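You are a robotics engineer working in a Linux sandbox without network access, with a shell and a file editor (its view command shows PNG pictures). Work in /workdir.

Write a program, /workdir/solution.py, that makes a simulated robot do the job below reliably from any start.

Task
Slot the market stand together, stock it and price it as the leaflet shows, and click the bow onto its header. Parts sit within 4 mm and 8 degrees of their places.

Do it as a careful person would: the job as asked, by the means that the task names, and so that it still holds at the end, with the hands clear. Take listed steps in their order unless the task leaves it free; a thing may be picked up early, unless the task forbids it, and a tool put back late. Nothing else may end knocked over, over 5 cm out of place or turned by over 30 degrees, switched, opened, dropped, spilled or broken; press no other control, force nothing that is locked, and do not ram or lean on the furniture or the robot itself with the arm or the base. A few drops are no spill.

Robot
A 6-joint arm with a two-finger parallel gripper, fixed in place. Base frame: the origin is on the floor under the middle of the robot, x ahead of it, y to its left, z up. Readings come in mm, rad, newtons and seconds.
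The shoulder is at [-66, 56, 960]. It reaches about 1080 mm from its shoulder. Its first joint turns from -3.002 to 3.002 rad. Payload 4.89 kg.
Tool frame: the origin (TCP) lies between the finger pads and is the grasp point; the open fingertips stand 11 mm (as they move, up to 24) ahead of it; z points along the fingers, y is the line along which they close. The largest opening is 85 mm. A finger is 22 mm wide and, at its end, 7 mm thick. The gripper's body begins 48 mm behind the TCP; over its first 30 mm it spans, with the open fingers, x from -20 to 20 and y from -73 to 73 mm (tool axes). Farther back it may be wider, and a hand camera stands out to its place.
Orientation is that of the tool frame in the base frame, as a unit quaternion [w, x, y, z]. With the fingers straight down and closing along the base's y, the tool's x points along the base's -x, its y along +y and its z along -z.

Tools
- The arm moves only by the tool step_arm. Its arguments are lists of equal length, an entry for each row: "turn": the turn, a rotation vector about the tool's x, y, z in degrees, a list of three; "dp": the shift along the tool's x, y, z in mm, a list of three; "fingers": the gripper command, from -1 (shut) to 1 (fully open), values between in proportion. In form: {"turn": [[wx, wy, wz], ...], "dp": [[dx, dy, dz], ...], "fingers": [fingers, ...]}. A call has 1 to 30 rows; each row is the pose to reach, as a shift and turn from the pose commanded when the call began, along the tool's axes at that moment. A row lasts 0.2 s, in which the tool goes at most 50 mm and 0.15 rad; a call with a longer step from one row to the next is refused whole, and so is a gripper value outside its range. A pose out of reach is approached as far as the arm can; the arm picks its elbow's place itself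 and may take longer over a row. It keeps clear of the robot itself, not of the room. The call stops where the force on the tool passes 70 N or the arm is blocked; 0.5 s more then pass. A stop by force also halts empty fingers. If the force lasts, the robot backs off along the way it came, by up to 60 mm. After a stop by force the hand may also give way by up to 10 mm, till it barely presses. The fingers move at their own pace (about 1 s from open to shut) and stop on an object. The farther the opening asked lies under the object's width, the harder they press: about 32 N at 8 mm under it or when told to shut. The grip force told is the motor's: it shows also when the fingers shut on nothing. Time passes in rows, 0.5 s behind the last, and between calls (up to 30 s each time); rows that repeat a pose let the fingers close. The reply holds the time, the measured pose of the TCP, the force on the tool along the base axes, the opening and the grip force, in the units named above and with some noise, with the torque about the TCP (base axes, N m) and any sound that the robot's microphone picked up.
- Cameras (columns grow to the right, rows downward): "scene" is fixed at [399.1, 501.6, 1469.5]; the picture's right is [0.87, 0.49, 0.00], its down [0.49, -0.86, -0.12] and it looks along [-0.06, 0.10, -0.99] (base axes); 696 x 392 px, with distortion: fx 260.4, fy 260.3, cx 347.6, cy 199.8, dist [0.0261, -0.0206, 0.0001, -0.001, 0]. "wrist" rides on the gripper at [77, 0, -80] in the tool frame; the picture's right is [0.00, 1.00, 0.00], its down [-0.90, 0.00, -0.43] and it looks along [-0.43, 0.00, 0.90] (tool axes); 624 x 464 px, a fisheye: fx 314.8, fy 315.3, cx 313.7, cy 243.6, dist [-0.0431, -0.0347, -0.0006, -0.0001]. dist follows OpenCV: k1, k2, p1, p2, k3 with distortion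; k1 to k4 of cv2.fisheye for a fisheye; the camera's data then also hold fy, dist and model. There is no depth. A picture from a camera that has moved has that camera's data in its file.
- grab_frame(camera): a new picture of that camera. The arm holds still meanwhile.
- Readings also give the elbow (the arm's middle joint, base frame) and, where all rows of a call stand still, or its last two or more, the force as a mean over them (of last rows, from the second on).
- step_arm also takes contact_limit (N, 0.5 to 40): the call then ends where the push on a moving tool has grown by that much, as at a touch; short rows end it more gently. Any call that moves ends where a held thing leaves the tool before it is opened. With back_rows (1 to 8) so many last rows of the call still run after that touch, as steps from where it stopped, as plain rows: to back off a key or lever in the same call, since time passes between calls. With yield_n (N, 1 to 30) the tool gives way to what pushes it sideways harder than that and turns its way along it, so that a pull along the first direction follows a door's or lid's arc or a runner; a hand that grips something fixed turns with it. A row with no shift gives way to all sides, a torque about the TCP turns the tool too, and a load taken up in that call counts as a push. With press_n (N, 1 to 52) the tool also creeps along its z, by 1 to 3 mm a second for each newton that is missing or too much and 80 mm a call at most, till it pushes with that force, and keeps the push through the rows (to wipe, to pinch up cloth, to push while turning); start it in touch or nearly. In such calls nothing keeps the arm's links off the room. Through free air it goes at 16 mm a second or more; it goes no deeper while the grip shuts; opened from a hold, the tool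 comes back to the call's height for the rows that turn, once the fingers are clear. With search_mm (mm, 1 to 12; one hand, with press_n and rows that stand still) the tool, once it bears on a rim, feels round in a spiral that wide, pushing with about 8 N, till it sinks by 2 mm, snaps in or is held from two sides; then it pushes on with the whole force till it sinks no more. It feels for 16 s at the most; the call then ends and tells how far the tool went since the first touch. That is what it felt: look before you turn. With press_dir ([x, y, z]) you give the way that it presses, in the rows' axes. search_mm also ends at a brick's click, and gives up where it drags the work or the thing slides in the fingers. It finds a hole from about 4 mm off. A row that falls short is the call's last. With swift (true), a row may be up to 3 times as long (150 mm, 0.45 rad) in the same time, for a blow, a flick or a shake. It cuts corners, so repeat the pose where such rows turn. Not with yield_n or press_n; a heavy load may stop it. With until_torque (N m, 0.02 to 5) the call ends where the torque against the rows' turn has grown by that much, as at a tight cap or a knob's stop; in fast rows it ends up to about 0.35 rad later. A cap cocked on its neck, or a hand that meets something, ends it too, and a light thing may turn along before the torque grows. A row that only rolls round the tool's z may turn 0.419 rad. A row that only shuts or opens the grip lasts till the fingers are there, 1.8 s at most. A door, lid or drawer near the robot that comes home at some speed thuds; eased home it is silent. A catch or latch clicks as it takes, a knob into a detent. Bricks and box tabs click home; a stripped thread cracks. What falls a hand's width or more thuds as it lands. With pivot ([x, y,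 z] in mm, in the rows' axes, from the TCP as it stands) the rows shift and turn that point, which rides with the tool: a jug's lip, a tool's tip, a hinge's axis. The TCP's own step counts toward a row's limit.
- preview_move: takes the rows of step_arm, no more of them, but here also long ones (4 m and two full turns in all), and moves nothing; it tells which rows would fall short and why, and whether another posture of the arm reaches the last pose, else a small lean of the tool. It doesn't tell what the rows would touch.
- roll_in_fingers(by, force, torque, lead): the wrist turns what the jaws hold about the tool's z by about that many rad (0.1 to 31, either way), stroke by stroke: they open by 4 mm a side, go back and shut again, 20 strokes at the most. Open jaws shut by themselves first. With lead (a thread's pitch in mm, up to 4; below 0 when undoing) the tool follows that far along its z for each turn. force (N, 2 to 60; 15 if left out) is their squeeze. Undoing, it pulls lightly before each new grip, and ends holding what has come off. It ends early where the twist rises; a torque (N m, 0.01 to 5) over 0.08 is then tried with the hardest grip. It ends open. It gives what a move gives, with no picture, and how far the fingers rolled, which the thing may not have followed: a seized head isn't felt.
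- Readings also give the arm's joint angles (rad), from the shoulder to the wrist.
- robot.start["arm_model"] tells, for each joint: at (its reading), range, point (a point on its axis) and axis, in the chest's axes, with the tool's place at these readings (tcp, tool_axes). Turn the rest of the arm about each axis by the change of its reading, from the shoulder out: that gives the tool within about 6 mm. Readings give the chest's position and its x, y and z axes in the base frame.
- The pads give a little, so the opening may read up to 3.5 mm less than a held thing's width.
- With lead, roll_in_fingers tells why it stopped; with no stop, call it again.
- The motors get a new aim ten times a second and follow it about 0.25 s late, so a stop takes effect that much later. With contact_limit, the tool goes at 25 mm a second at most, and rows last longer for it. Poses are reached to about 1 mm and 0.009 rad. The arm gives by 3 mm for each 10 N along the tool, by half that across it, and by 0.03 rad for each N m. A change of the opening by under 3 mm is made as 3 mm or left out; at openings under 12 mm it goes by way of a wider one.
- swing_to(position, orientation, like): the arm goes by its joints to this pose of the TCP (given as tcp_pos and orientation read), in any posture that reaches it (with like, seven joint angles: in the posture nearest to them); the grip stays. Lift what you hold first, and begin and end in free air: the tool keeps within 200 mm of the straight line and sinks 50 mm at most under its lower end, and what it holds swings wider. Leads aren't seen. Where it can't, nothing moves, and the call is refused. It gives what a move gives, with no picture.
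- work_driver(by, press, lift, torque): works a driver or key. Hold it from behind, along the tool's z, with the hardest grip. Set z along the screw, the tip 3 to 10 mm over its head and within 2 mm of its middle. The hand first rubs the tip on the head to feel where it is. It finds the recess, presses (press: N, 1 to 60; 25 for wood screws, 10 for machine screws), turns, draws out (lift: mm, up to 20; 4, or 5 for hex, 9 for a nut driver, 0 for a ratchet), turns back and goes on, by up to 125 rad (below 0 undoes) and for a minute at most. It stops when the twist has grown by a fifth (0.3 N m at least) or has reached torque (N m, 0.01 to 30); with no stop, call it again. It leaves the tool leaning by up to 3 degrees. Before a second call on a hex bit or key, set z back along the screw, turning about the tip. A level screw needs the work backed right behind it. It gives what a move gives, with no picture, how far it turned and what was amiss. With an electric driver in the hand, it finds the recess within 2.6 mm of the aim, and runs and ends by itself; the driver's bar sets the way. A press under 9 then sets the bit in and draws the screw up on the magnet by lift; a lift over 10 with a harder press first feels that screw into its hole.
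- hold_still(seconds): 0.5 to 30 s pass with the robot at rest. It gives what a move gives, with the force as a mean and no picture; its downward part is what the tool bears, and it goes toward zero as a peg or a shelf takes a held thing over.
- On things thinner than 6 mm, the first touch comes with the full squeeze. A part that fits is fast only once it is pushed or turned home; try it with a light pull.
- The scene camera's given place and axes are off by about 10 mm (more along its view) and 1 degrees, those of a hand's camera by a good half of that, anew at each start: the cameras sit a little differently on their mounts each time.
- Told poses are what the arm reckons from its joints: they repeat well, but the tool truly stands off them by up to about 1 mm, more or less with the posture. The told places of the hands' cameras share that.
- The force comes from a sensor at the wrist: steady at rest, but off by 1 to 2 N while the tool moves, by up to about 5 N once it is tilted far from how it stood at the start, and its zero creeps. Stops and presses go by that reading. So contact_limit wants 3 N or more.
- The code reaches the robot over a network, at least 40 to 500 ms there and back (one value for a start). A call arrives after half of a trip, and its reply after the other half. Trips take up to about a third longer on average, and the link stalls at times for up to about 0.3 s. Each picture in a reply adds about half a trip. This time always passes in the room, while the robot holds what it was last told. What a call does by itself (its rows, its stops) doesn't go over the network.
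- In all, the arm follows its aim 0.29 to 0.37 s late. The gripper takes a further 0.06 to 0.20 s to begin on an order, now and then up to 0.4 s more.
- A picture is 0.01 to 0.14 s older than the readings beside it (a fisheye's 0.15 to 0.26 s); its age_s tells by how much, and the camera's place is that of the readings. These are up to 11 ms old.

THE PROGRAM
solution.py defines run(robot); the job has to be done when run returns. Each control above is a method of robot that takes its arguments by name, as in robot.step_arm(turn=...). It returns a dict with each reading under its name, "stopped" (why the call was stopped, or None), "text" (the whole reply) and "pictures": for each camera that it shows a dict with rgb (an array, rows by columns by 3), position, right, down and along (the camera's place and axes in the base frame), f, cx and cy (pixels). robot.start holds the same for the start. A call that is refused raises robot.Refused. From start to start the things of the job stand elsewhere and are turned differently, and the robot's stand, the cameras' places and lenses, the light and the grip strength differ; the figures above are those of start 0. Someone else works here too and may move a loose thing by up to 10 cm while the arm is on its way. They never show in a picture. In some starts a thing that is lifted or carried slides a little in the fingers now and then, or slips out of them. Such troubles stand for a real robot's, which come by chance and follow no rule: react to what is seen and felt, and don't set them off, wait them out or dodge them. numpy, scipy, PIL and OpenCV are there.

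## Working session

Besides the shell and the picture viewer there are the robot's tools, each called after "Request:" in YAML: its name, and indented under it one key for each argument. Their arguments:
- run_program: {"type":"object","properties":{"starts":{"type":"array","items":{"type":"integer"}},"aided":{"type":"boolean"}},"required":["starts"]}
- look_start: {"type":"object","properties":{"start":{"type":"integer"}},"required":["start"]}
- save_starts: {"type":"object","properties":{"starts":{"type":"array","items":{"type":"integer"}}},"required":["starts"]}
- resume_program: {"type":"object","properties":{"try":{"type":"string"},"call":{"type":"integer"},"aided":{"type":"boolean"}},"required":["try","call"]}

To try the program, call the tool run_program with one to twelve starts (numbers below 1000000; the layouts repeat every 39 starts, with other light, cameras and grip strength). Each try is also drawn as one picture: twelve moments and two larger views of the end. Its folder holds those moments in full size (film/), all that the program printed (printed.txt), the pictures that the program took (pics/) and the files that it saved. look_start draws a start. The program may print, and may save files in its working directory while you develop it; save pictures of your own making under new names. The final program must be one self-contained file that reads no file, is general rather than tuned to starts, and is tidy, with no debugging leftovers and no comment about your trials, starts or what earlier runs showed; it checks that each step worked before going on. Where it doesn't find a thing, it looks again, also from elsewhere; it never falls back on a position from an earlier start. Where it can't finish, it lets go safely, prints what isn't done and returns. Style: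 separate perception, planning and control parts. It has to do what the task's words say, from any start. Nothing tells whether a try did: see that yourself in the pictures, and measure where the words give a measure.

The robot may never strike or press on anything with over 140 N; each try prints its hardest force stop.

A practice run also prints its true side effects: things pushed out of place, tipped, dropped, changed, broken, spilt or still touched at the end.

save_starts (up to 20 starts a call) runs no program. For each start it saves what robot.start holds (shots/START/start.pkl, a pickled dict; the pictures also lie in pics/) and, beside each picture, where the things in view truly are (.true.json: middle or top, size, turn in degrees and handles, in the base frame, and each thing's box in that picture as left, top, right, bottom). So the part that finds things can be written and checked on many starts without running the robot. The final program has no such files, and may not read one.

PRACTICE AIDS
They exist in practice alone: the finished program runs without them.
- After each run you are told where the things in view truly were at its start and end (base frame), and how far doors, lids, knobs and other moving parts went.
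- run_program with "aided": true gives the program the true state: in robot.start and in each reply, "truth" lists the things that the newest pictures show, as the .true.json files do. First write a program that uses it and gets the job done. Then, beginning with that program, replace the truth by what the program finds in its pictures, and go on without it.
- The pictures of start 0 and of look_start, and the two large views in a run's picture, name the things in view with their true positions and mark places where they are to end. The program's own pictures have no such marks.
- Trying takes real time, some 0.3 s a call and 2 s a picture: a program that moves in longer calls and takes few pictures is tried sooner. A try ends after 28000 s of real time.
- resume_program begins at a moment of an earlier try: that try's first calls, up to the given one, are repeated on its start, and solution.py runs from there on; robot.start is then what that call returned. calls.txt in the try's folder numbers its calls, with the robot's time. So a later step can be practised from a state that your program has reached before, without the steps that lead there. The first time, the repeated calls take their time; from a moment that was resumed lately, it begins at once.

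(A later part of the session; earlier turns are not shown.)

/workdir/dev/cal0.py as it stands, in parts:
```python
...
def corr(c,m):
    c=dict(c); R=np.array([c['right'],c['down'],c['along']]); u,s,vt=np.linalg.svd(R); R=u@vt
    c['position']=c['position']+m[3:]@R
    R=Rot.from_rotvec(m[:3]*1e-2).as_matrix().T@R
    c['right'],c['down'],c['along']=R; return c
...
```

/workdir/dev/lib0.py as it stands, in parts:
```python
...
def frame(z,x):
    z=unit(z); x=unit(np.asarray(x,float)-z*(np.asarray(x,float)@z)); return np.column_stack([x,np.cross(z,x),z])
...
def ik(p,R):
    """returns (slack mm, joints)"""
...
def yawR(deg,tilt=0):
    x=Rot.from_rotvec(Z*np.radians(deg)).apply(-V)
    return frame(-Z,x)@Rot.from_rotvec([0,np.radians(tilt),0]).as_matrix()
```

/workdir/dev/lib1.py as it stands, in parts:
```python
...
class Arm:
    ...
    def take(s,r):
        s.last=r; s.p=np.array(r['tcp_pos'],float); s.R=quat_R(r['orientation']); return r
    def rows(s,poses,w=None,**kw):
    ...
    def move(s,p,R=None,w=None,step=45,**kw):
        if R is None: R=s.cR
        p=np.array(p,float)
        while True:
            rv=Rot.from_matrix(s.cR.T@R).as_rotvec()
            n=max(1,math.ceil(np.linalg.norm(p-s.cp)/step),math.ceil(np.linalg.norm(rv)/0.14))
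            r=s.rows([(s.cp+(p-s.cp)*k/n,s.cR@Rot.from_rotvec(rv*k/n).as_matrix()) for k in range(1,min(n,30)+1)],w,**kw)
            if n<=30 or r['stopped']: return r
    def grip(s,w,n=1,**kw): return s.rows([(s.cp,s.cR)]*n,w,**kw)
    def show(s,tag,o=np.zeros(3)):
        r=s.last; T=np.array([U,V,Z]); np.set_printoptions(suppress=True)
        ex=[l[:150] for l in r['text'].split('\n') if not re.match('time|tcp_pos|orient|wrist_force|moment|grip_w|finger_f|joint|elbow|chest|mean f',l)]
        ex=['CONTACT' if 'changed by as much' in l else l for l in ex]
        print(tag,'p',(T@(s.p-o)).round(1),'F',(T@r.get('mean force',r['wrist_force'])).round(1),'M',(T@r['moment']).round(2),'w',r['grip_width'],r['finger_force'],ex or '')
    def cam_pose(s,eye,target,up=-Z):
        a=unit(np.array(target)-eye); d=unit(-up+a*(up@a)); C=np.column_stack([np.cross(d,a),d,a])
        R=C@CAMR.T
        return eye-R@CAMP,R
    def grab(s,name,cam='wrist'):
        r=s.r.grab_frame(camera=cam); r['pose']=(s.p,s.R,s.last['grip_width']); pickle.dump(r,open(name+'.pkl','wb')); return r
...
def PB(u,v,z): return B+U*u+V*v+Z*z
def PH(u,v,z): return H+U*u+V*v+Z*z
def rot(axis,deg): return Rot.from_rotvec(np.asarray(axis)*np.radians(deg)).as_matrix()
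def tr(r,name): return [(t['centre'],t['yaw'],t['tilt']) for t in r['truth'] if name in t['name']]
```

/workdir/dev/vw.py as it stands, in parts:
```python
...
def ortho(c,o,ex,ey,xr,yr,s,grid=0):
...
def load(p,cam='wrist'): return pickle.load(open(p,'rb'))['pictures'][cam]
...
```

View /workdir/view/a.png

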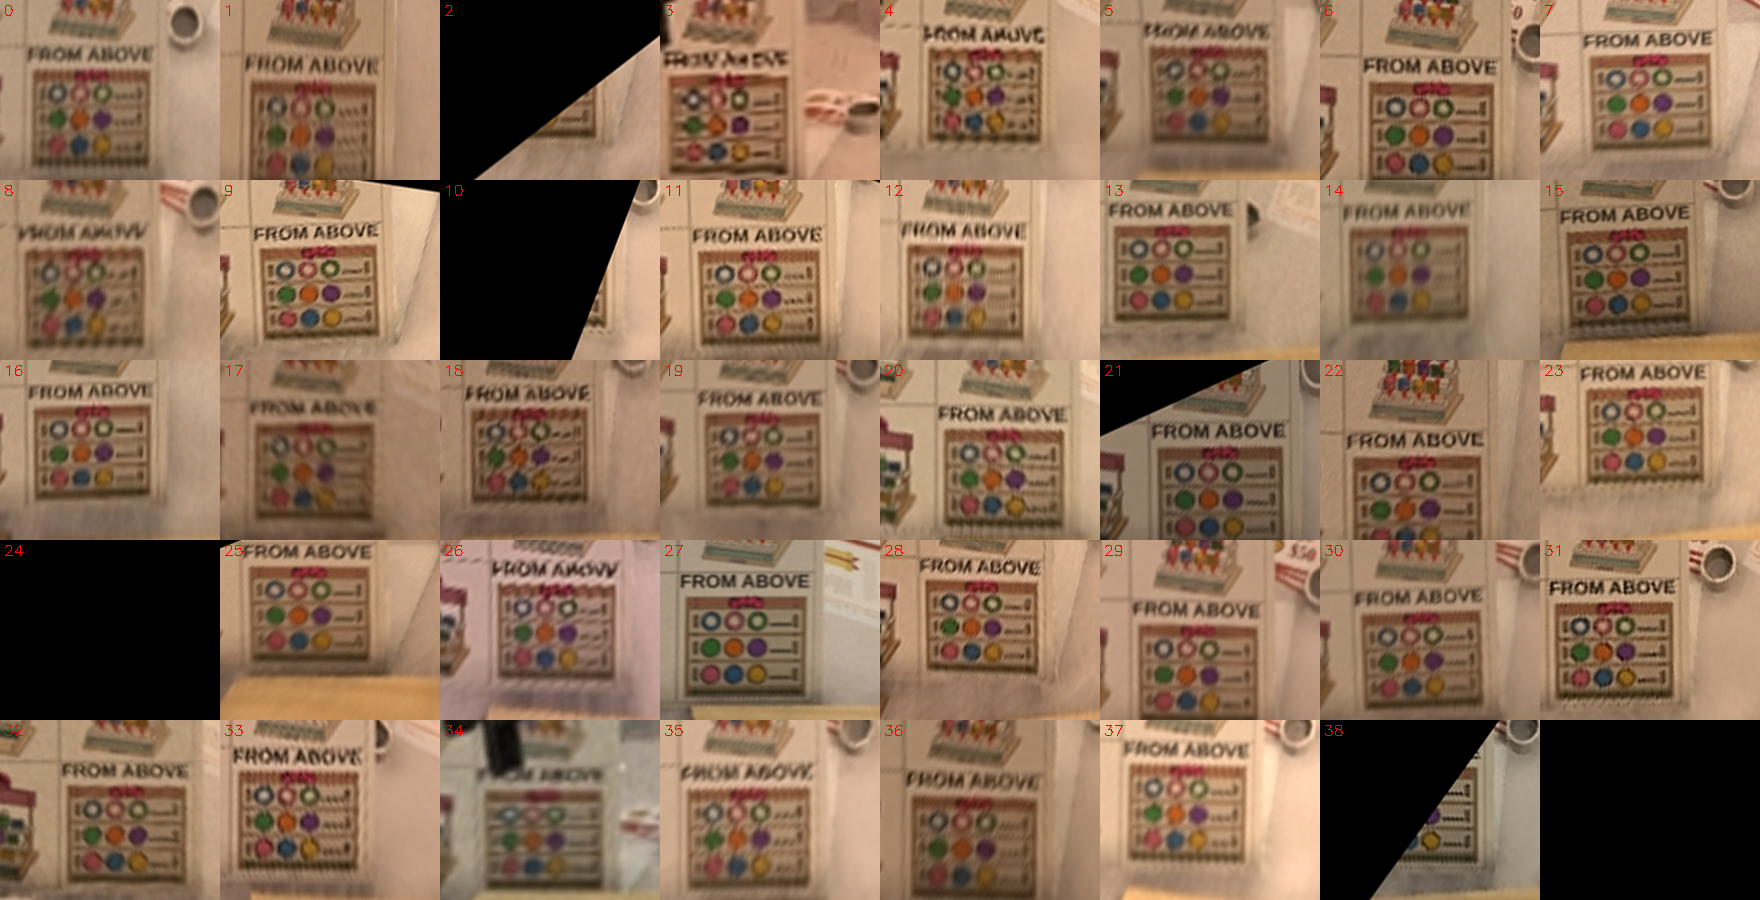

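```bash
cd /workdir; cat > dev/e2.py <<'EOF'
def tip(w): return math.sqrt(57.1**2-(w/2-5.2)**2)-32.7
def pick(a,p,R,wo,up,name,lift=25,R2=None):
    a.move(p+Z*up,R,w=wo); a.grab(name+'_pre'); a.move(p+Z*20,R); a.move(p,R,contact_limit=4,step=5)
    if a.last['stopped']: a.show(name+' down!',H)
    a.grip(0); a.show(name+' grip',H)
    if R2 is not None: a.move(p,R2)
    a.move(a.cp+Z*lift,step=8); a.grab(name+'_held')
def place(a,p,R,name,wo,up=25,force=6,out=80):
    a.move(p+Z*up,R); a.grab(name+'_above'); a.move(p-Z*6,R,contact_limit=force,step=4); a.show(name+' in %.1f'%(a.p[2]-p[2]),B)
    a.grip(wo); a.move(a.cp+Z*out); a.grab(name+'_after')
def over(a,p,R,z):
    a.move([a.cp[0],a.cp[1],z]); a.move([p[0],p[1],z],R)
def sides(a):
    R=yawR(0); a.move([a.p[0],a.p[1],1100])
    for k,(u0,u1) in enumerate(((-128.5,-112),(-92,112))):
        p=PH(u0,-171.5,856); over(a,p,R,1050); pick(a,p,R,20,60,'side%d'%k)
        q=PB(u1,-0.5,855+8.5); over(a,q-Z*8.5,R,1010); place(a,q-Z*8.5,R,'side%d'%k,20,up=20,out=150)
def rest(a):
    R=yawR(-90)
    p=PH(-9,-31,806.5); over(a,p,R,1050); pick(a,p,rot(U,7)@R,14,70,'strip')
    q=PB(-9,-104,778+38.5); over(a,q,R,1030) ; place(a,q,R,'strip',14)
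    for k,c in enumerate(([251,930],[192,869],[133,808])):
        R1=rot(Z,0.8)@R
        p=np.array(c+[797.]); R2=rot(U,5)@R1 if k==0 else R1
        if k==0: p=p-V*1.1
        over(a,p,R1,1030); pick(a,p,R2,66,70,'shelf%d'%k)
        q=PB(0,-64+61.7*k,810+35*k+21); a.move(a.cp-V*100*(k==0)+Z*50,R); over(a,q-V*40,R,1030); place(a,q,R,'shelf%d'%k,66,up=20)
    R=yawR(50)
    for k,(v,h,order) in enumerate(((-215,14,(1,2,0)),(-149,28,(2,0,1)),(-83,32,(0,1,2)))):
        for j,i in enumerate(order):
            p=PH(-40+62*i,v,768+h+tip(40)); over(a,p,R,1050 if k else 1000); pick(a,p,R,52,70,'good%d%d'%(k,j))
            q=PB(-78.7+52.5*j,-64+61.7*k,824+35*k-10+h+tip(40)); over(a,PB(200,-100,0),R,1000); over(a,q,R,1020); place(a,q,R,'good%d%d'%(k,j),46,up=15,out=70)
    R=yawR(-90)
    for k,u in enumerate((11.6,69,-46)):
        p=PH(u,-272,816-14+tip(2)); over(a,p,R,1040); pick(a,p,R,14,70,'card%d'%k)
        q=PB(78.5,-64+61.7*k-8,824+35*k-10+34+tip(2)); over(a,PB(200,-100,0),R,1020); over(a,q,R,1020); place(a,q,R,'card%d'%k,14,up=15,out=70,force=3)
def top(a):
    R=yawR(-90,0); R=rot(V,20)@R
    p=PH(-60,0,818)-R[:,2]*12; over(a,p-V*50,R,1060); pick(a,p,R,16,50,'header')
    q=PB(-60,103,1012)-R[:,2]*12; a.move(a.cp-V*60+Z*50); over(a,q-V*20,R,1120-20); place(a,q,R,'header',16,up=40,out=50)
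    R1=rot(Z,90)@R
    p=PH(124,-251,768+52)-R1[:,2]*12; a.move(a.cp-V*150+Z*20); over(a,p,R1,1100); pick(a,p,R1,50,70,'bow')
    q=PB(0,103,1006+52)-R[:,2]*12; over(a,q-V*100,R,1120); a.move(q+Z*25); a.grab('bow_above')
    for f in (4,10,20):
        a.move(q-Z*15,R,contact_limit=f,step=3); a.show('bow %.1f'%(a.p[2]-q[2]),B)
    a.grab('bow_in'); a.move(a.cp+Z*6,contact_limit=4,step=2); a.show('pull %.1f'%(a.p[2]-q[2]),B); a.move(q,contact_limit=4,step=2)
    a.grip(50); a.move(a.cp+Z*50); a.move(PB(0,-150,1120))
    p,R=a.cam_pose(PB(0,-250,1080),PB(0,20,900)); a.move(p,R); a.grab('end')
def run(robot):
    a=Arm(robot)
    if robot.start['time']<1: sides(a)
    rest(a); top(a)
EOF
cat dev/lib0.py dev/lib1.py dev/e2.py > solution.py
```

```text
(no output)
```

Request:
resume_program:
  try: "runs/009_start16"
  call: 60
  aided: true

```text
start 16: the program crashed; ended at 100 s after 19 calls; force stops 0; side effects: none; picture: runs/011_start16/film.png
truly, at the start (base frame, mm): plywood stand base middle [398.0, 661.0, 769.0], turned -45.0 degrees; stepped side middle [522.0, 534.0, 884.0], turned -45.0 degrees; stepped side middle [548.0, 508.0, 884.0], turned -45.0 degrees; pink header board middle [733.0, 564.0, 799.0], turned -45.0 degrees; teal name strip middle [713.0, 543.0, 781.0], turned -45.0 degrees; white stand shelf middle [133.0, 808.0, 783.0], turned -44.0 degrees; pink bath fizzer middle [597.0, 396.0, 790.0], turned -45.0 degrees; blue bath fizzer middle [641.0, 352.0, 790.0], turned -45.0 degrees; yellow bath fizzer middle [553.0, 440.0, 790.0], turned -45.0 degrees; yellow price card middle [550.0, 364.0, 792.0], turned -45.0 degrees; white stand shelf middle [192.0, 869.0, 783.0], turned -44.0 degrees; green votive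 candle middle [687.0, 399.0, 793.0], turned -45.0 degrees; orange votive candle middle [600.0, 486.0, 793.0], turned -45.0 degrees; purple votive candle middle [643.0, 443.0, 793.0], turned -45.0 degrees; green price card middle [591.0, 323.0, 792.0], turned -45.0 degrees; white stand shelf middle [251.0, 930.0, 783.0], turned -44.0 degrees
truly, at the end (base frame, mm): plywood stand base middle [398.0, 661.0, 769.0], turned -45.0 degrees; stepped side middle [318.0, 740.0, 883.0], turned -45.0 degrees; stepped side middle [477.0, 581.0, 883.0], turned -45.0 degrees; pink header board middle [734.0, 564.0, 799.0], turned -45.0 degrees; teal name strip middle [294.0, 557.0, 763.0], turned -42.0 degrees; white stand shelf middle [133.0, 808.0, 783.0], turned -44.0 degrees; pink bath fizzer middle [597.0, 397.0, 790.0], turned -45.0 degrees; blue bath fizzer middle [641.0, 353.0, 790.0], turned -45.0 degrees; yellow bath fizzer middle [554.0, 441.0, 790.0], turned -45.0 degrees; yellow price card middle [551.0, 364.0, 792.0], turned -45.0 degrees; white stand shelf middle [192.0, 869.0, 783.0], turned -44.0 degrees; green votive candle middle [688.0, 399.0, 793.0], turned -45.0 degrees; orange votive candle middle [600.0, 487.0, 793.0], turned -45.0 degrees; purple votive candle middle [644.0, 443.0, 793.0], turned -45.0 degrees; green price card middle [591.0, 324.0, 792.0], turned -45.0 degrees; white stand shelf middle [251.0, 930.0, 783.0], turned -44.0 degrees
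strip grip p [ -9.1 -32.1 806.4] F [-0.9 -1.5  1. ] M [-0.22 -0.09 -0.06] w 6.1 26.4 
strip in 22.5 p [  -9.3 -103.4  839. ] F [-0.2  0.2  1. ] M [-0.01  0.06 -0.01] w 6.1 26.5 ['CONTACT']
time: 99.9
tcp_pos: [267.1, 841.1, 1028.6]
orientation: [0.001, 0.38, 0.925, 0.001]
wrist_force: [-0.5, -0.6, -0.2]
moment: [0.08, -0.07, 0.0]
grip_width: 14.1
finger_force: 0.0
joint angles: [1.175, 1.169, 0.0, 0.024, 1.194, 1.573, 1.953]
elbow: [205.0, 364.0, 1126.0]
out of reach, approached as far as the arm can: row 6 (row 6: joint 3 at its end (1 is at the shoulder); short by 5.0 mm and 0.0 rad)
joints allow a turn about the tool's z of: [1.047, -4.887]
chest position: [-0.1, 0.1, 960.1]
chest axes: [[1.0, 0.0, 0.0], [0.0, 1.0, -0.0001], [0.0, 0.0001, 1.0]]
Traceback (most recent call last):
  File "solution.py", line 150, in run
    rest(a); top(a)
    ~~~~^^^
  File "solution.py", line 124, in rest
    over(a,p,R1,1030); pick(a,p,R2,66,70,'shelf%d'%k)
    ~~~~^^^^^^^^^^^^^
  File "solution.py", line 110, in over
    a.move([a.cp[0],a.cp[1],z]); a.move([p[0],p[1],z],R)
                                 ~~~~~~^^^^^^^^^^^^^^^^^
  File "solution.py", line 80, in move
    r=s.rows([(s.cp+(p-s.cp)*k/n,s.cR@Rot.from_rotvec(rv*k/n).as_matrix()) for k in range(1,min(n,30)+1)],w,**kw)
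  File "solution.py", line 69, in rows
    if 'out of reach' in r['text']: print(r['text']); raise RuntimeError('short')
                                                      ^^^^^^^^^^^^^^^^^^^^^^^^^^^
RuntimeError: short
```

```bash
cd /workdir; cat > dev/t1.py <<'EOF'
import sys; sys.path.insert(0,'dev')
from cal0 import *
d='runs/011_start16/'
for n in ('strip_pre','strip_held','strip_above'):
    r=pickle.load(open(d+n+'.pkl','rb')); print(n,r['pose'][0],[(t['centre'],t['yaw'],t['tilt'],t['foot_top_z']) for t in r['truth'] if 'strip' in t['name']])
cv2.imwrite('view/a.png',np.hstack([load(d+n+'.pkl')['rgb'][:,:,::-1] for n in ('strip_held','strip_above','strip_after')]))
EOF
python3 dev/t1.py
```

```text
strip_pre [704.5 548.2 877.3] [([713.0, 543.0, 781.0], -45.0, 0, [768.0, 794.0])]
strip_held [704.5 547.9 831. ] [([714.0, 543.0, 806.0], -45.0, 6, [792.0, 821.0])]
strip_above [318.2 594.4 840.6] [([325.0, 588.0, 815.0], -45.0, 1, [801.0, 829.0])]
```

View /workdir/view/a.png

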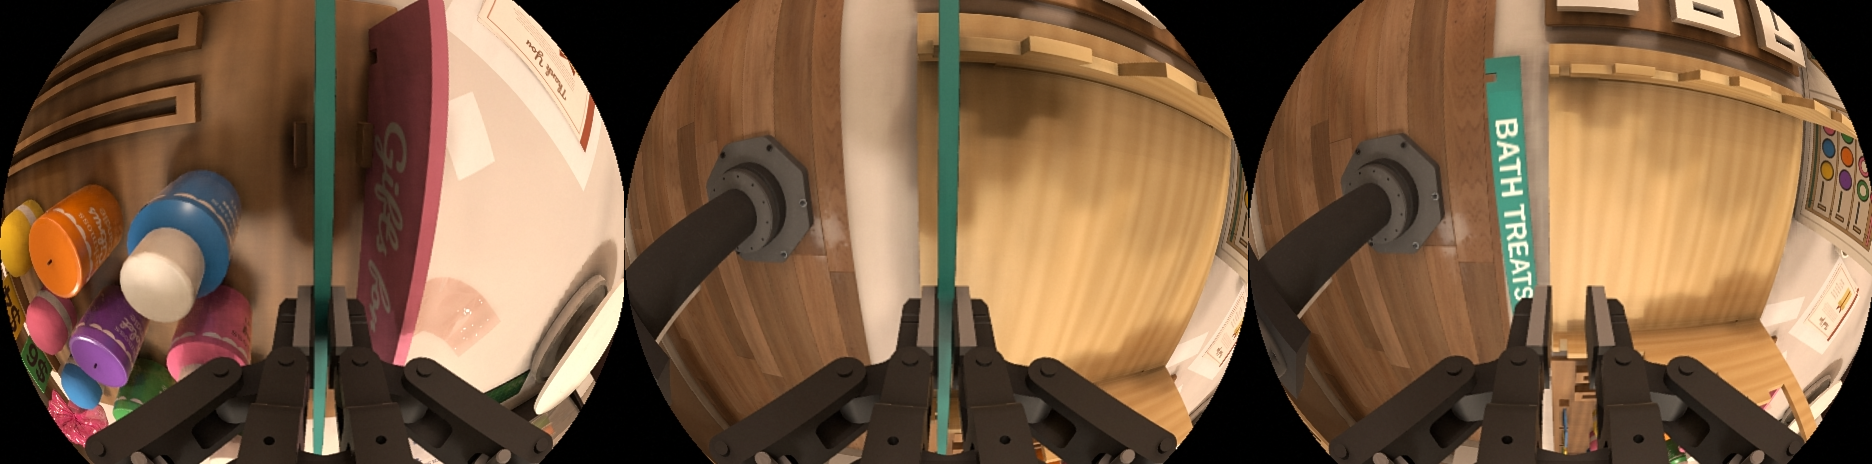

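```bash
cd /workdir; cat > dev/e1.py <<'EOF'
def run(robot):
    a=Arm(robot); a.move(a.p+Z*50,w=85)
    def look(name,eye,t):
        p,R=a.cam_pose(eye,t); print(name,ik(p,R)[0]); a.move(p,R); a.grip(85); a.grab(name)
    a.move(PB(0,-130,1050),yawR(-90))
    look('nub',PB(-10,-104,870),PB(112,-104,825))
    a.move(PB(0,-130,1100),yawR(-90))
    look('fork',PB(0,85,1035),PB(112,85,1005))
    a.move(PB(100,-130,1130),yawR(-90))
    R=rot(U,7)@yawR(-90)
    p=PH(-9,-31,806.5); over(a,p,R,1050); pick(a,p,R,14,70,'strip')
    c=robot.start['pictures']['scene'] if 'scene' in robot.start['pictures'] else None
    a.move(PB(100,-130,1100),yawR(-90)); a.move(np.array([399.5,649.7,1290])-V*60,frame(V,-U)); a.grip(0); a.grab('flat','scene')
EOF
cat dev/lib0.py dev/lib1.py dev/e2.py dev/e1.py > solution.py
```

```text
(no output)
```

Request:
resume_program:
  try: "runs/009_start16"
  call: 60

```text
start 16: the program ran to its end; ended at 108 s after 23 calls; force stops 0; side effects: stand apron is still touched; picture: runs/012_start16/film.png
truly, at the start (base frame, mm): plywood stand base middle [398.0, 661.0, 769.0], turned -45.0 degrees; stepped side middle [522.0, 534.0, 884.0], turned -45.0 degrees; stepped side middle [548.0, 508.0, 884.0], turned -45.0 degrees; pink header board middle [733.0, 564.0, 799.0], turned -45.0 degrees; teal name strip middle [713.0, 543.0, 781.0], turned -45.0 degrees; white stand shelf middle [133.0, 808.0, 783.0], turned -44.0 degrees; pink bath fizzer middle [597.0, 396.0, 790.0], turned -45.0 degrees; blue bath fizzer middle [641.0, 352.0, 790.0], turned -45.0 degrees; yellow bath fizzer middle [553.0, 440.0, 790.0], turned -45.0 degrees; yellow price card middle [550.0, 364.0, 792.0], turned -45.0 degrees; white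 stand shelf middle [192.0, 869.0, 783.0], turned -44.0 degrees; green votive candle middle [687.0, 399.0, 793.0], turned -45.0 degrees; orange votive candle middle [600.0, 486.0, 793.0], turned -45.0 degrees; purple votive candle middle [643.0, 443.0, 793.0], turned -45.0 degrees; green price card middle [591.0, 323.0, 792.0], turned -45.0 degrees; white stand shelf middle [251.0, 930.0, 783.0], turned -44.0 degrees
truly, at the end (base frame, mm): plywood stand base middle [398.0, 661.0, 769.0], turned -45.0 degrees; stepped side middle [318.0, 740.0, 883.0], turned -45.0 degrees; stepped side middle [477.0, 581.0, 883.0], turned -45.0 degrees; pink header board middle [734.0, 565.0, 799.0], turned -45.0 degrees; teal name strip middle [382.0, 619.0, 1290.0], turned -45.0 degrees; white stand shelf middle [133.0, 808.0, 783.0], turned -44.0 degrees; pink bath fizzer middle [598.0, 397.0, 790.0], turned -45.0 degrees; blue bath fizzer middle [641.0, 353.0, 790.0], turned -45.0 degrees; yellow bath fizzer middle [554.0, 441.0, 790.0], turned -45.0 degrees; white stand shelf middle [192.0, 869.0, 783.0], turned -44.0 degrees; green votive candle middle [688.0, 400.0, 793.0], turned -45.0 degrees; orange votive candle middle [600.0, 488.0, 793.0], turned -45.0 degrees; purple votive candle middle [644.0, 444.0, 793.0], turned -45.0 degrees; green price card middle [592.0, 325.0, 792.0], turned -45.0 degrees; white stand shelf middle [251.0, 930.0, 783.0], turned -44.0 degrees; blue mini lotion middle [647.0, 535.0, 804.0], turned -45.0 degrees
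nub 246.41733821961645
fork 32.640333684665734
strip grip p [ -9.1 -31.7 806.3] F [-0.3 -2.4  2.3] M [-0.16 -0.03 -0.01] w 6.1 26.4
```

```bash
cd /workdir; cat > dev/t1.py <<'EOF'
import sys; sys.path.insert(0,'dev')
from cal0 import *
m=np.load('dev/m16.npy'); L=lambda n: corr(load('runs/%s.pkl'%n),m)
B=np.array([398,661,767.])
a=ortho(L('012_start16/nub'),B+U*109,V,Z,(-120,-40),(5,65),8,5)
b=ortho(L('012_start16/fork'),B+U*109,V,Z,(85,125),(195,235),12,5)
r=pickle.load(open('runs/012_start16/flat.pkl','rb')); p,R,w=r['pose']
c=ortho(r['pictures']['scene'],p,U,-V,(-135,150),(-60,-5),5.8,10)
d=ortho(L('011_start16/strip_held'),np.array([733.4,564.4,768])-V*3,U,Z,(-135,-75),(-5,25),9,5)
l=np.hstack([a,b,np.pad(d,((0,480-d.shape[0]),(0,0),(0,0)))])
cv2.imwrite('view/a.png',np.vstack([l[:,:1650],c[:,:1650]]))
EOF
python3 dev/t1.py
```

```text
(no output)
```

View /workdir/view/a.png

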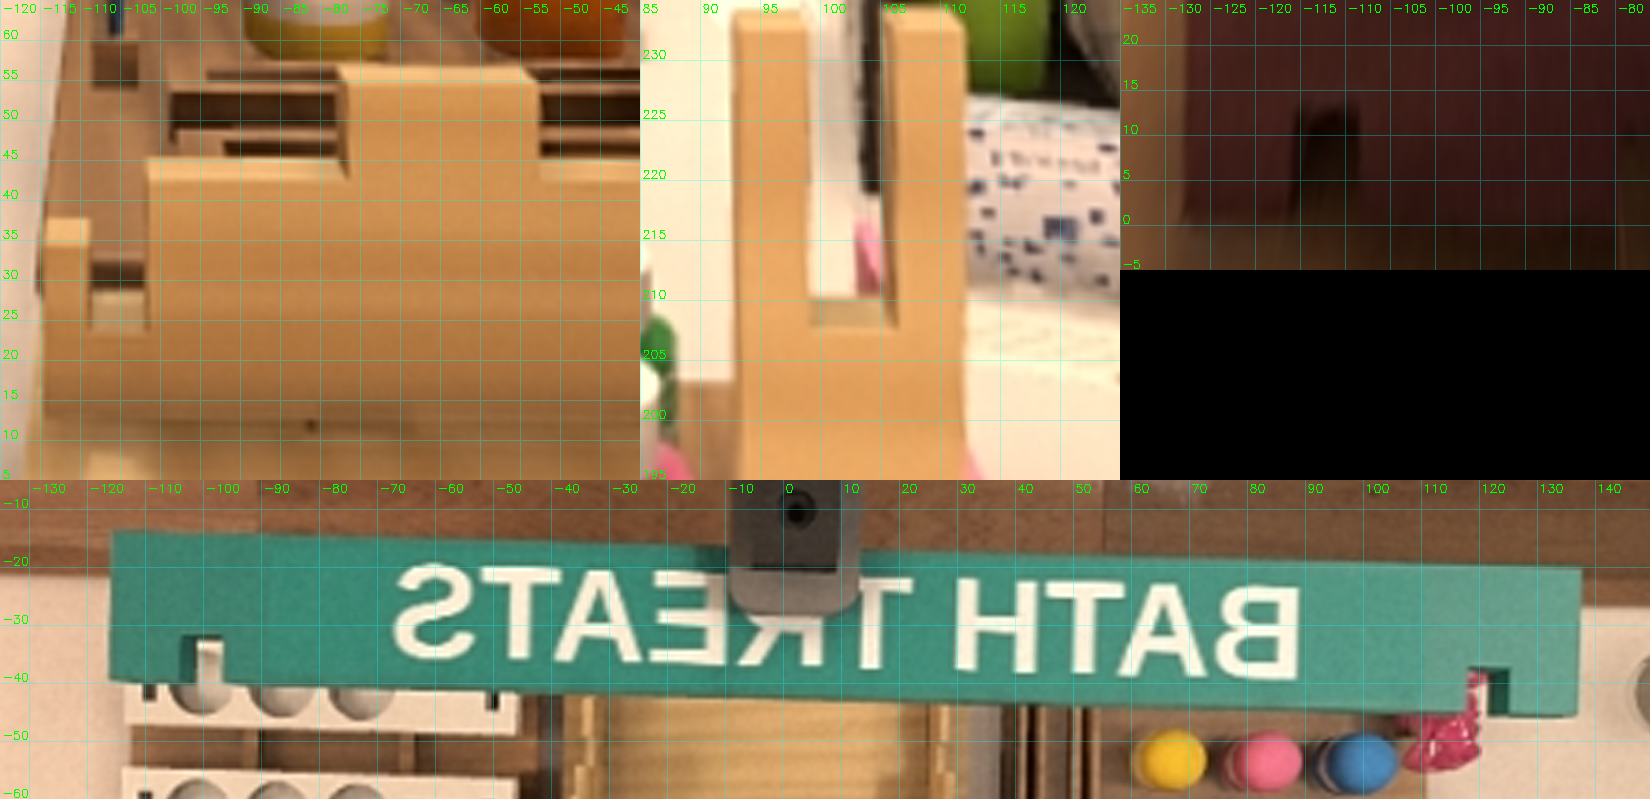

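```bash
cd /workdir; cat > dev/e1.py <<'EOF'
def wiggle(a,axis,amp,force,n=1):
    p,R=a.cp.copy(),a.cR
    offs=[0,.5,1,.5,0,-.5,-1,-.5]*n+[0]
    a.rows([(p+axis*amp*o,R) for o in offs],press_n=force,press_dir=(R.T@-Z).tolist())
def run(robot):
    a=Arm(robot); R=yawR(-90); a.move(a.p+Z*50)
    p=PH(-9,-31,806.5); over(a,p,R,1050); pick(a,p,rot(U,7)@R,14,70,'strip')
    q=PB(-9,-105,782+38.5); over(a,q,R,1030); a.move(q+Z*40); a.grip(0)
    o=[]
    for k in range(12):
        a.r.step_arm(turn=[[0,0,0.1]],dp=[(a.cR.T@[0.25,0,0]).tolist()],fingers=[-1]); r=a.r.hold_still(seconds=0.5); o.append((r['tcp_pos'],r['orientation'][1]))
    print(o); a.take(r); a.cp,a.cR=a.p,a.R
    for du,dv in ((0,0),(1.5,-1.5),(-2,-2),(2,0)):
        a.move(q+Z*36+U*du+V*dv,R); a.grip(0); a.show('start %g %g'%(du,dv),B)
        for k in range(4):
            a.move([a.cp[0],a.cp[1],q[2]-4],contact_limit=3,step=4); h=a.p[2]-q[2]; a.show(' down %.1f'%h,B)
            if h<1.5: break
            wiggle(a,V if h>13 else U,2.5,3); a.show(' wig %.1f'%(a.p[2]-q[2]),B)
        r=a.grab('x'); print(tr(r,'strip'),tr(r,'base'),tr(r,'side'))
        a.move(a.cp+Z*36,contact_limit=4,step=5); a.show(' up',B)
EOF
cat dev/lib0.py dev/lib1.py dev/e2.py dev/e1.py > solution.py
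```

```text
(no output)
```

Request:
resume_program:
  try: "runs/009_start16"
  call: 60
  aided: true

```text
start 16: the program ran to its end; ended at 168 s after 71 calls; force stops 0; side effects: stand apron is still touched; picture: runs/013_start16/film.png
truly, at the start (base frame, mm): plywood stand base middle [398.0, 661.0, 769.0], turned -45.0 degrees; stepped side middle [522.0, 534.0, 884.0], turned -45.0 degrees; stepped side middle [548.0, 508.0, 884.0], turned -45.0 degrees; pink header board middle [733.0, 564.0, 799.0], turned -45.0 degrees; teal name strip middle [713.0, 543.0, 781.0], turned -45.0 degrees; white stand shelf middle [133.0, 808.0, 783.0], turned -44.0 degrees; pink bath fizzer middle [597.0, 396.0, 790.0], turned -45.0 degrees; blue bath fizzer middle [641.0, 352.0, 790.0], turned -45.0 degrees; yellow bath fizzer middle [553.0, 440.0, 790.0], turned -45.0 degrees; yellow price card middle [550.0, 364.0, 792.0], turned -45.0 degrees; white stand shelf middle [192.0, 869.0, 783.0], turned -44.0 degrees; green votive candle middle [687.0, 399.0, 793.0], turned -45.0 degrees; orange votive candle middle [600.0, 486.0, 793.0], turned -45.0 degrees; purple votive candle middle [643.0, 443.0, 793.0], turned -45.0 degrees; green price card middle [591.0, 323.0, 792.0], turned -45.0 degrees; white stand shelf middle [251.0, 930.0, 783.0], turned -44.0 degrees
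truly, at the end (base frame, mm): plywood stand base middle [398.0, 661.0, 769.0], turned -45.0 degrees; stepped side middle [326.0, 732.0, 883.0], turned -45.0 degrees; stepped side middle [485.0, 574.0, 883.0], turned -45.0 degrees; pink header board middle [733.0, 564.0, 799.0], turned -45.0 degrees; teal name strip middle [326.0, 585.0, 830.0], turned -45.0 degrees; white stand shelf middle [133.0, 808.0, 783.0], turned -44.0 degrees; pink bath fizzer middle [597.0, 397.0, 790.0], turned -45.0 degrees; blue bath fizzer middle [641.0, 353.0, 790.0], turned -45.0 degrees; yellow bath fizzer middle [553.0, 440.0, 790.0], turned -45.0 degrees; yellow price card middle [551.0, 364.0, 792.0], turned -45.0 degrees; white stand shelf middle [192.0, 869.0, 783.0], turned -44.0 degrees; green votive candle middle [688.0, 400.0, 793.0], turned -45.0 degrees; orange votive candle middle [600.0, 487.0, 793.0], turned -45.0 degrees; purple votive candle middle [644.0, 443.0, 793.0], turned -45.0 degrees; green price card middle [591.0, 324.0, 792.0], turned -45.0 degrees; white stand shelf middle [251.0, 930.0, 783.0], turned -44.0 degrees
855.9] F [ 0.  -0.1  0.5] M [0.01 0.01 0.02] w 6.1 27.0 
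start 1.5 -1.5 p [  -7.6 -106.6  856.9] F [-0.1  0.2  0.5] M [0.   0.   0.01] w 6.1 26.9 
 down 7.5 p [  -7.9 -106.6  828. ] F [0.1 0.6 0.4] M [-0.08  0.03  0.01] w 6.1 26.3 ['CONTACT']
 wig 4.3 p [  -8.1 -106.   824.8] F [0.1 1.1 2.1] M [-0.02  0.15 -0.05] w 6.1 26.8 
 down 3.8 p [  -8.1 -105.9  824.3] F [-0.3  0.8 -0.8] M [ 0.04 -0.02 -0.03] w 6.1 26.1 ['CONTACT']
 wig 1.5 p [  -8.3 -105.9  822. ] F [-1.   3.   1.8] M [ 0.04 -0.05 -0.04] w 6.1 26.5 
 down -0.9 p [  -8.3 -106.1  819.6] F [-0.1  0.5  0.2] M [ 0.05  0.05 -0.02] w 6.1 26.4 ['CONTACT']
[([324.0, 586.0, 795.0], -45.0, 0)] [([398.0, 661.0, 769.0], -45.0, 0)] [([319.0, 739.0, 883.0], -45.0, 0), ([477.0, 581.0, 883.0], -45.0, 0)]
 up p [  -7.7 -106.   820.5] F [ 0.  -0.7 -0.4] M [0.1  0.01 0.02] w 6.1 26.7 ['CONTACT']
start -2 -2 p [ -11.  -107.9  856.4] F [-0.4 -0.1 -0.7] M [-0.01 -0.08  0.01] w 6.1 26.9 
 down 10.3 p [ -10.8 -108.1  830.8] F [-0.9  0.5  0.5] M [-0.05 -0.11  0.  ] w 6.1 26.7 ['CONTACT']
 wig 10.2 p [ -10.5 -108.   830.7] F [-0.2  0.2  2.8] M [-0.06 -0.05  0.03] w 6.1 26.3 
 down 10.2 p [ -10.3 -108.2  830.7] F [-0.3 -0.3  1.2] M [ 0.01 -0.04  0.02] w 6.1 26.5 ['CONTACT']
 wig 10.2 p [ -10.5 -108.   830.7] F [ 0.  -0.1  2.6] M [-0.01 -0.01  0.03] w 6.1 26.8 
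 down 10.1 p [ -10.3 -108.3  830.6] F [-0.2 -0.4  0.1] M [0.04 0.03 0.02] w 6.1 27.0 ['CONTACT']
 wig 10.2 p [ -10.6 -108.   830.7] F [-0.  -0.4  2.5] M [-0.01 -0.02  0.02] w 6.1 26.1 
 down 10.2 p [ -10.5 -108.1  830.7] F [0.1 0.2 0.4] M [-0.04 -0.08  0.01] w 6.1 26.8 ['CONTACT']
 wig 10.2 p [ -10.6 -107.9  830.7] F [-0.2  0.2  1.9] M [-0.08 -0.05  0.02] w 6.1 26.7 
[([321.0, 586.0, 806.0], -45.0, 0)] [([398.0, 661.0, 769.0], -45.0, 0)] [([314.0, 743.0, 883.0], -45.0, 3), ([473.0, 585.0, 883.0], -45.0, 3)]
 up p [ -10.5 -107.6  865.5] F [-0.3 -0.3 -0.1] M [ 0.04 -0.04  0.01] w 6.1 27.6 
start 2 0 p [  -7.5 -105.2  855.9] F [ 0.  -0.6  0.2] M [ 0.08 -0.    0.02] w 6.1 26.5 
 down 6.7 p [  -7.5 -105.2  827.2] F [-0.4 -0.4  0.7] M [0.04 0.01 0.02] w 6.1 26.5 ['CONTACT']
 wig 5.2 p [  -7.2 -105.1  825.7] F [-0.7  0.   0.8] M [-0.01 -0.01  0.02] w 6.1 27.1 
 down -0.9 p [  -8.  -104.9  819.6] F [-1.   0.4  0.9] M [-0.06  0.07  0.01] w 6.1 26.7 ['CONTACT']
[([325.0, 586.0, 795.0], -45.0, 0)] [([398.0, 661.0, 769.0], -45.0, 0)] [([319.0, 739.0, 883.0], -45.0, 0), ([477.0, 581.0, 883.0], -45.0, 0)]
 up p [  -6.9 -105.2  855.2] F [ 0.2 -0.2 -0.1] M [0.01 0.03 0.01] w 6.1 26.9
```

```bash
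cd /workdir; head -9 runs/013_start16/printed.txt | cut -c1-900
```

```text
strip grip p [ -9.1 -32.2 806.4] F [-0.2 -1.7  1.8] M [-0.21  0.06 -0.09] w 6.5 26.9 
[([318.2, 593.2, 860.1], 0.382), ([318.2, 593.2, 860.0], 0.382), ([318.2, 593.2, 860.0], 0.386), ([318.2, 593.2, 860.0], 0.386), ([318.2, 593.2, 860.0], 0.386), ([319.5, 593.3, 859.7], 0.386), ([319.5, 593.3, 859.7], 0.386), ([319.5, 593.3, 859.6], 0.39), ([319.5, 593.3, 859.6], 0.39), ([319.5, 593.3, 859.6], 0.39), ([321.0, 593.3, 859.7], 0.39), ([321.0, 593.3, 859.6], 0.39)]
start 0 0 p [  -8.7 -105.3  856.5] F [-0.   0.6  0.3] M [-0.12 -0.01  0.01] w 6.1 26.9 
 down -0.6 p [  -8.8 -105.1  819.9] F [-0.6  0.1  0.9] M [-0.03 -0.06  0.06] w 6.1 26.3 ['CONTACT']
[([324.0, 586.0, 794.0], -45.0, 0)] [([398.0, 661.0, 769.0], -45.0, 0)] [([318.0, 740.0, 883.0], -45.0, 0), ([477.0, 581.0, 883.0], -45.0, 0)]
 up p [  -8.7 -105.6  855.9] F [ 0.  -0.1  0.5] M [0.01 0.01 0.02] w 6.1 27.0 
start 1.5 -1.5 p [  -7.6 -106.6  856.9] F [-0.1  0.2  0.5] M [0.   0.   0.01] w 6.1 26.9 
 down 7.5 p [  -7.9 -106.6  828. ] F [0.1 0.6 0.4] M [-0.08  0.03  0.01] w 6.1 26.3 ['CONTACT']
 wig 4.3 p [  -8.1 -106.   824.8] F [0.1 1.1 2.1] M [-0.02  0.15 -0.05] w 6.1 26.8 
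```

```bash
cd /workdir; python3 - <<'EOF'
s=open('dev/e2.py').read()
s=s.replace("def over(",'''def wiggle(a,axis,amp,force,n=1):
    p,R=a.cp.copy(),a.cR
    offs=[0,.5,1,.5,0,-.5,-1,-.5]*n+[0]
    a.rows([(p+axis*amp*o,R) for o in offs],press_n=force,press_dir=(R.T@-Z).tolist())
def cross(a,q,R,name,up,notch,out=50):
    a.move(q+Z*up,R); a.grab(name+'_above'); probes=[0.9,-0.9,1.8,-1.8,2.7,-2.7]
    for k in range(8):
        a.move([a.cp[0],a.cp[1],q[2]-4],R,contact_limit=3,step=4); h=a.p[2]-q[2]; a.show(name+' down %.1f'%h,B)
        if h<1.5: break
        if h>notch+1.5: wiggle(a,V,2.5,3); a.show(' wig %.1f'%(a.p[2]-q[2]),B)
        else: a.move(a.cp+Z*3); a.move(q+Z*(h+3)+U*probes.pop(0),R)
    a.grip(16); a.move(a.cp+Z*out); a.grab(name+'_after')
def over(''')
s=s.replace("q=PB(-9,-104,778+38.5); over(a,q,R,1030) ; place(a,q,R,'strip',14)","q=PB(-9,-105,782+38); over(a,q,R,1030) ; cross(a,q,R,'strip',35,8)")
s=s.replace("R2=rot(U,5)@R1 if k==0 else R1","R2=rot(U,7)@R1 if k==0 else R1").replace("over(a,p,R1,1030); pick(a,p,R2","over(a,p-V*60,R1,1030); pick(a,p,R2").replace("p=p-V*1.1","p=p-V*1.6")
s=s.replace("-64+61.7*k","-64.6+61.7*k")
s=s.replace("q=PB(-60,103,1012)-R[:,2]*12;","q=PB(-60,102.6,1011.5)-R[:,2]*12;").replace("place(a,q,R,'header',16,up=40,out=50)","cross(a,q,R,'header',41,12,40)").replace("PB(0,103,1006+52)","PB(0,102.6,1005.5+52)")
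s=s.replace("if a.last['stopped']: a.show(name+' down!',H)","if a.last['stopped']: a.show(name+' down!',H)").replace("a.grip(0); a.show(name+' grip',H)","a.grip(0); w=a.last['grip_width']").replace("a.grab(name+'_held')","a.grab(name+'_held'); print(name,'w',w,a.last['grip_width'],a.last['finger_force'])")
open('dev/e2.py','w').write(s)
EOF
cat dev/lib0.py dev/lib1.py dev/e2.py > solution.py
```

```text
(no output)
```

Request:
resume_program:
  try: "runs/009_start16"
  call: 60
  aided: true

```text
start 16: the program crashed; ended at 102 s after 19 calls; force stops 0; side effects: none; picture: runs/014_start16/film.png
truly, at the start (base frame, mm): plywood stand base middle [398.0, 661.0, 769.0], turned -45.0 degrees; stepped side middle [522.0, 534.0, 884.0], turned -45.0 degrees; stepped side middle [548.0, 508.0, 884.0], turned -45.0 degrees; pink header board middle [733.0, 564.0, 799.0], turned -45.0 degrees; teal name strip middle [713.0, 543.0, 781.0], turned -45.0 degrees; white stand shelf middle [133.0, 808.0, 783.0], turned -44.0 degrees; pink bath fizzer middle [597.0, 396.0, 790.0], turned -45.0 degrees; blue bath fizzer middle [641.0, 352.0, 790.0], turned -45.0 degrees; yellow bath fizzer middle [553.0, 440.0, 790.0], turned -45.0 degrees; yellow price card middle [550.0, 364.0, 792.0], turned -45.0 degrees; white stand shelf middle [192.0, 869.0, 783.0], turned -44.0 degrees; green votive candle middle [687.0, 399.0, 793.0], turned -45.0 degrees; orange votive candle middle [600.0, 486.0, 793.0], turned -45.0 degrees; purple votive candle middle [643.0, 443.0, 793.0], turned -45.0 degrees; green price card middle [591.0, 323.0, 792.0], turned -45.0 degrees; white stand shelf middle [251.0, 930.0, 783.0], turned -44.0 degrees
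truly, at the end (base frame, mm): plywood stand base middle [398.0, 661.0, 769.0], turned -45.0 degrees; stepped side middle [318.0, 740.0, 883.0], turned -45.0 degrees; stepped side middle [477.0, 581.0, 883.0], turned -45.0 degrees; pink header board middle [734.0, 564.0, 799.0], turned -45.0 degrees; teal name strip middle [324.0, 587.0, 794.0], turned -45.0 degrees; white stand shelf middle [133.0, 808.0, 783.0], turned -44.0 degrees; pink bath fizzer middle [597.0, 397.0, 790.0], turned -45.0 degrees; blue bath fizzer middle [641.0, 353.0, 790.0], turned -45.0 degrees; yellow bath fizzer middle [553.0, 441.0, 790.0], turned -45.0 degrees; yellow price card middle [551.0, 364.0, 792.0], turned -45.0 degrees; white stand shelf middle [192.0, 869.0, 783.0], turned -44.0 degrees; green votive candle middle [688.0, 400.0, 793.0], turned -45.0 degrees; orange votive candle middle [600.0, 487.0, 793.0], turned -45.0 degrees; purple votive candle middle [644.0, 443.0, 793.0], turned -45.0 degrees; green price card middle [591.0, 324.0, 792.0], turned -45.0 degrees; white stand shelf middle [251.0, 930.0, 783.0], turned -44.0 degrees
strip w 6.5 6.1 26.6
strip down 0.3 p [  -9.3 -104.9  820.3] F [ 0.  -0.1  1.5] M [-0.02 -0.11 -0.02] w 6.1 26.5 ['CONTACT']
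time: 101.5
tcp_pos: [220.6, 851.4, 1028.7]
orientation: [0.0, 0.378, 0.926, 0.001]
wrist_force: [-0.2, -0.2, 0.8]
moment: [0.03, -0.02, 0.01]
grip_width: 16.0
finger_force: 0.0
joint angles: [1.229, 1.169, 0.0, 0.023, 1.194, 1.573, 2.005]
elbow: [184.0, 371.0, 1126.0]
out of reach, approached as far as the arm can: row 7 (row 7: joint 3 at its end (1 is at the shoulder); short by 37.0 mm and 0.0 rad)
joints allow a turn about the tool's z of: [1.047, -5.061]
chest position: [-0.1, -0.0, 960.1]
chest axes: [[1.0, 0.0001, 0.0], [-0.0001, 1.0, 0.0], [0.0, 0.0, 1.0]]
Traceback (most recent call last):
  File "solution.py", line 162, in run
    rest(a); top(a)
    ~~~~^^^
  File "solution.py", line 136, in rest
    over(a,p-V*60,R1,1030); pick(a,p,R2,66,70,'shelf%d'%k)
    ~~~~^^^^^^^^^^^^^^^^^^
  File "solution.py", line 122, in over
    a.move([a.cp[0],a.cp[1],z]); a.move([p[0],p[1],z],R)
                                 ~~~~~~^^^^^^^^^^^^^^^^^
  File "solution.py", line 80, in move
    r=s.rows([(s.cp+(p-s.cp)*k/n,s.cR@Rot.from_rotvec(rv*k/n).as_matrix()) for k in range(1,min(n,30)+1)],w,**kw)
  File "solution.py", line 69, in rows
    if 'out of reach' in r['text']: print(r['text']); raise RuntimeError('short')
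                                                      ^^^^^^^^^^^^^^^^^^^^^^^^^^^
RuntimeError: short
```

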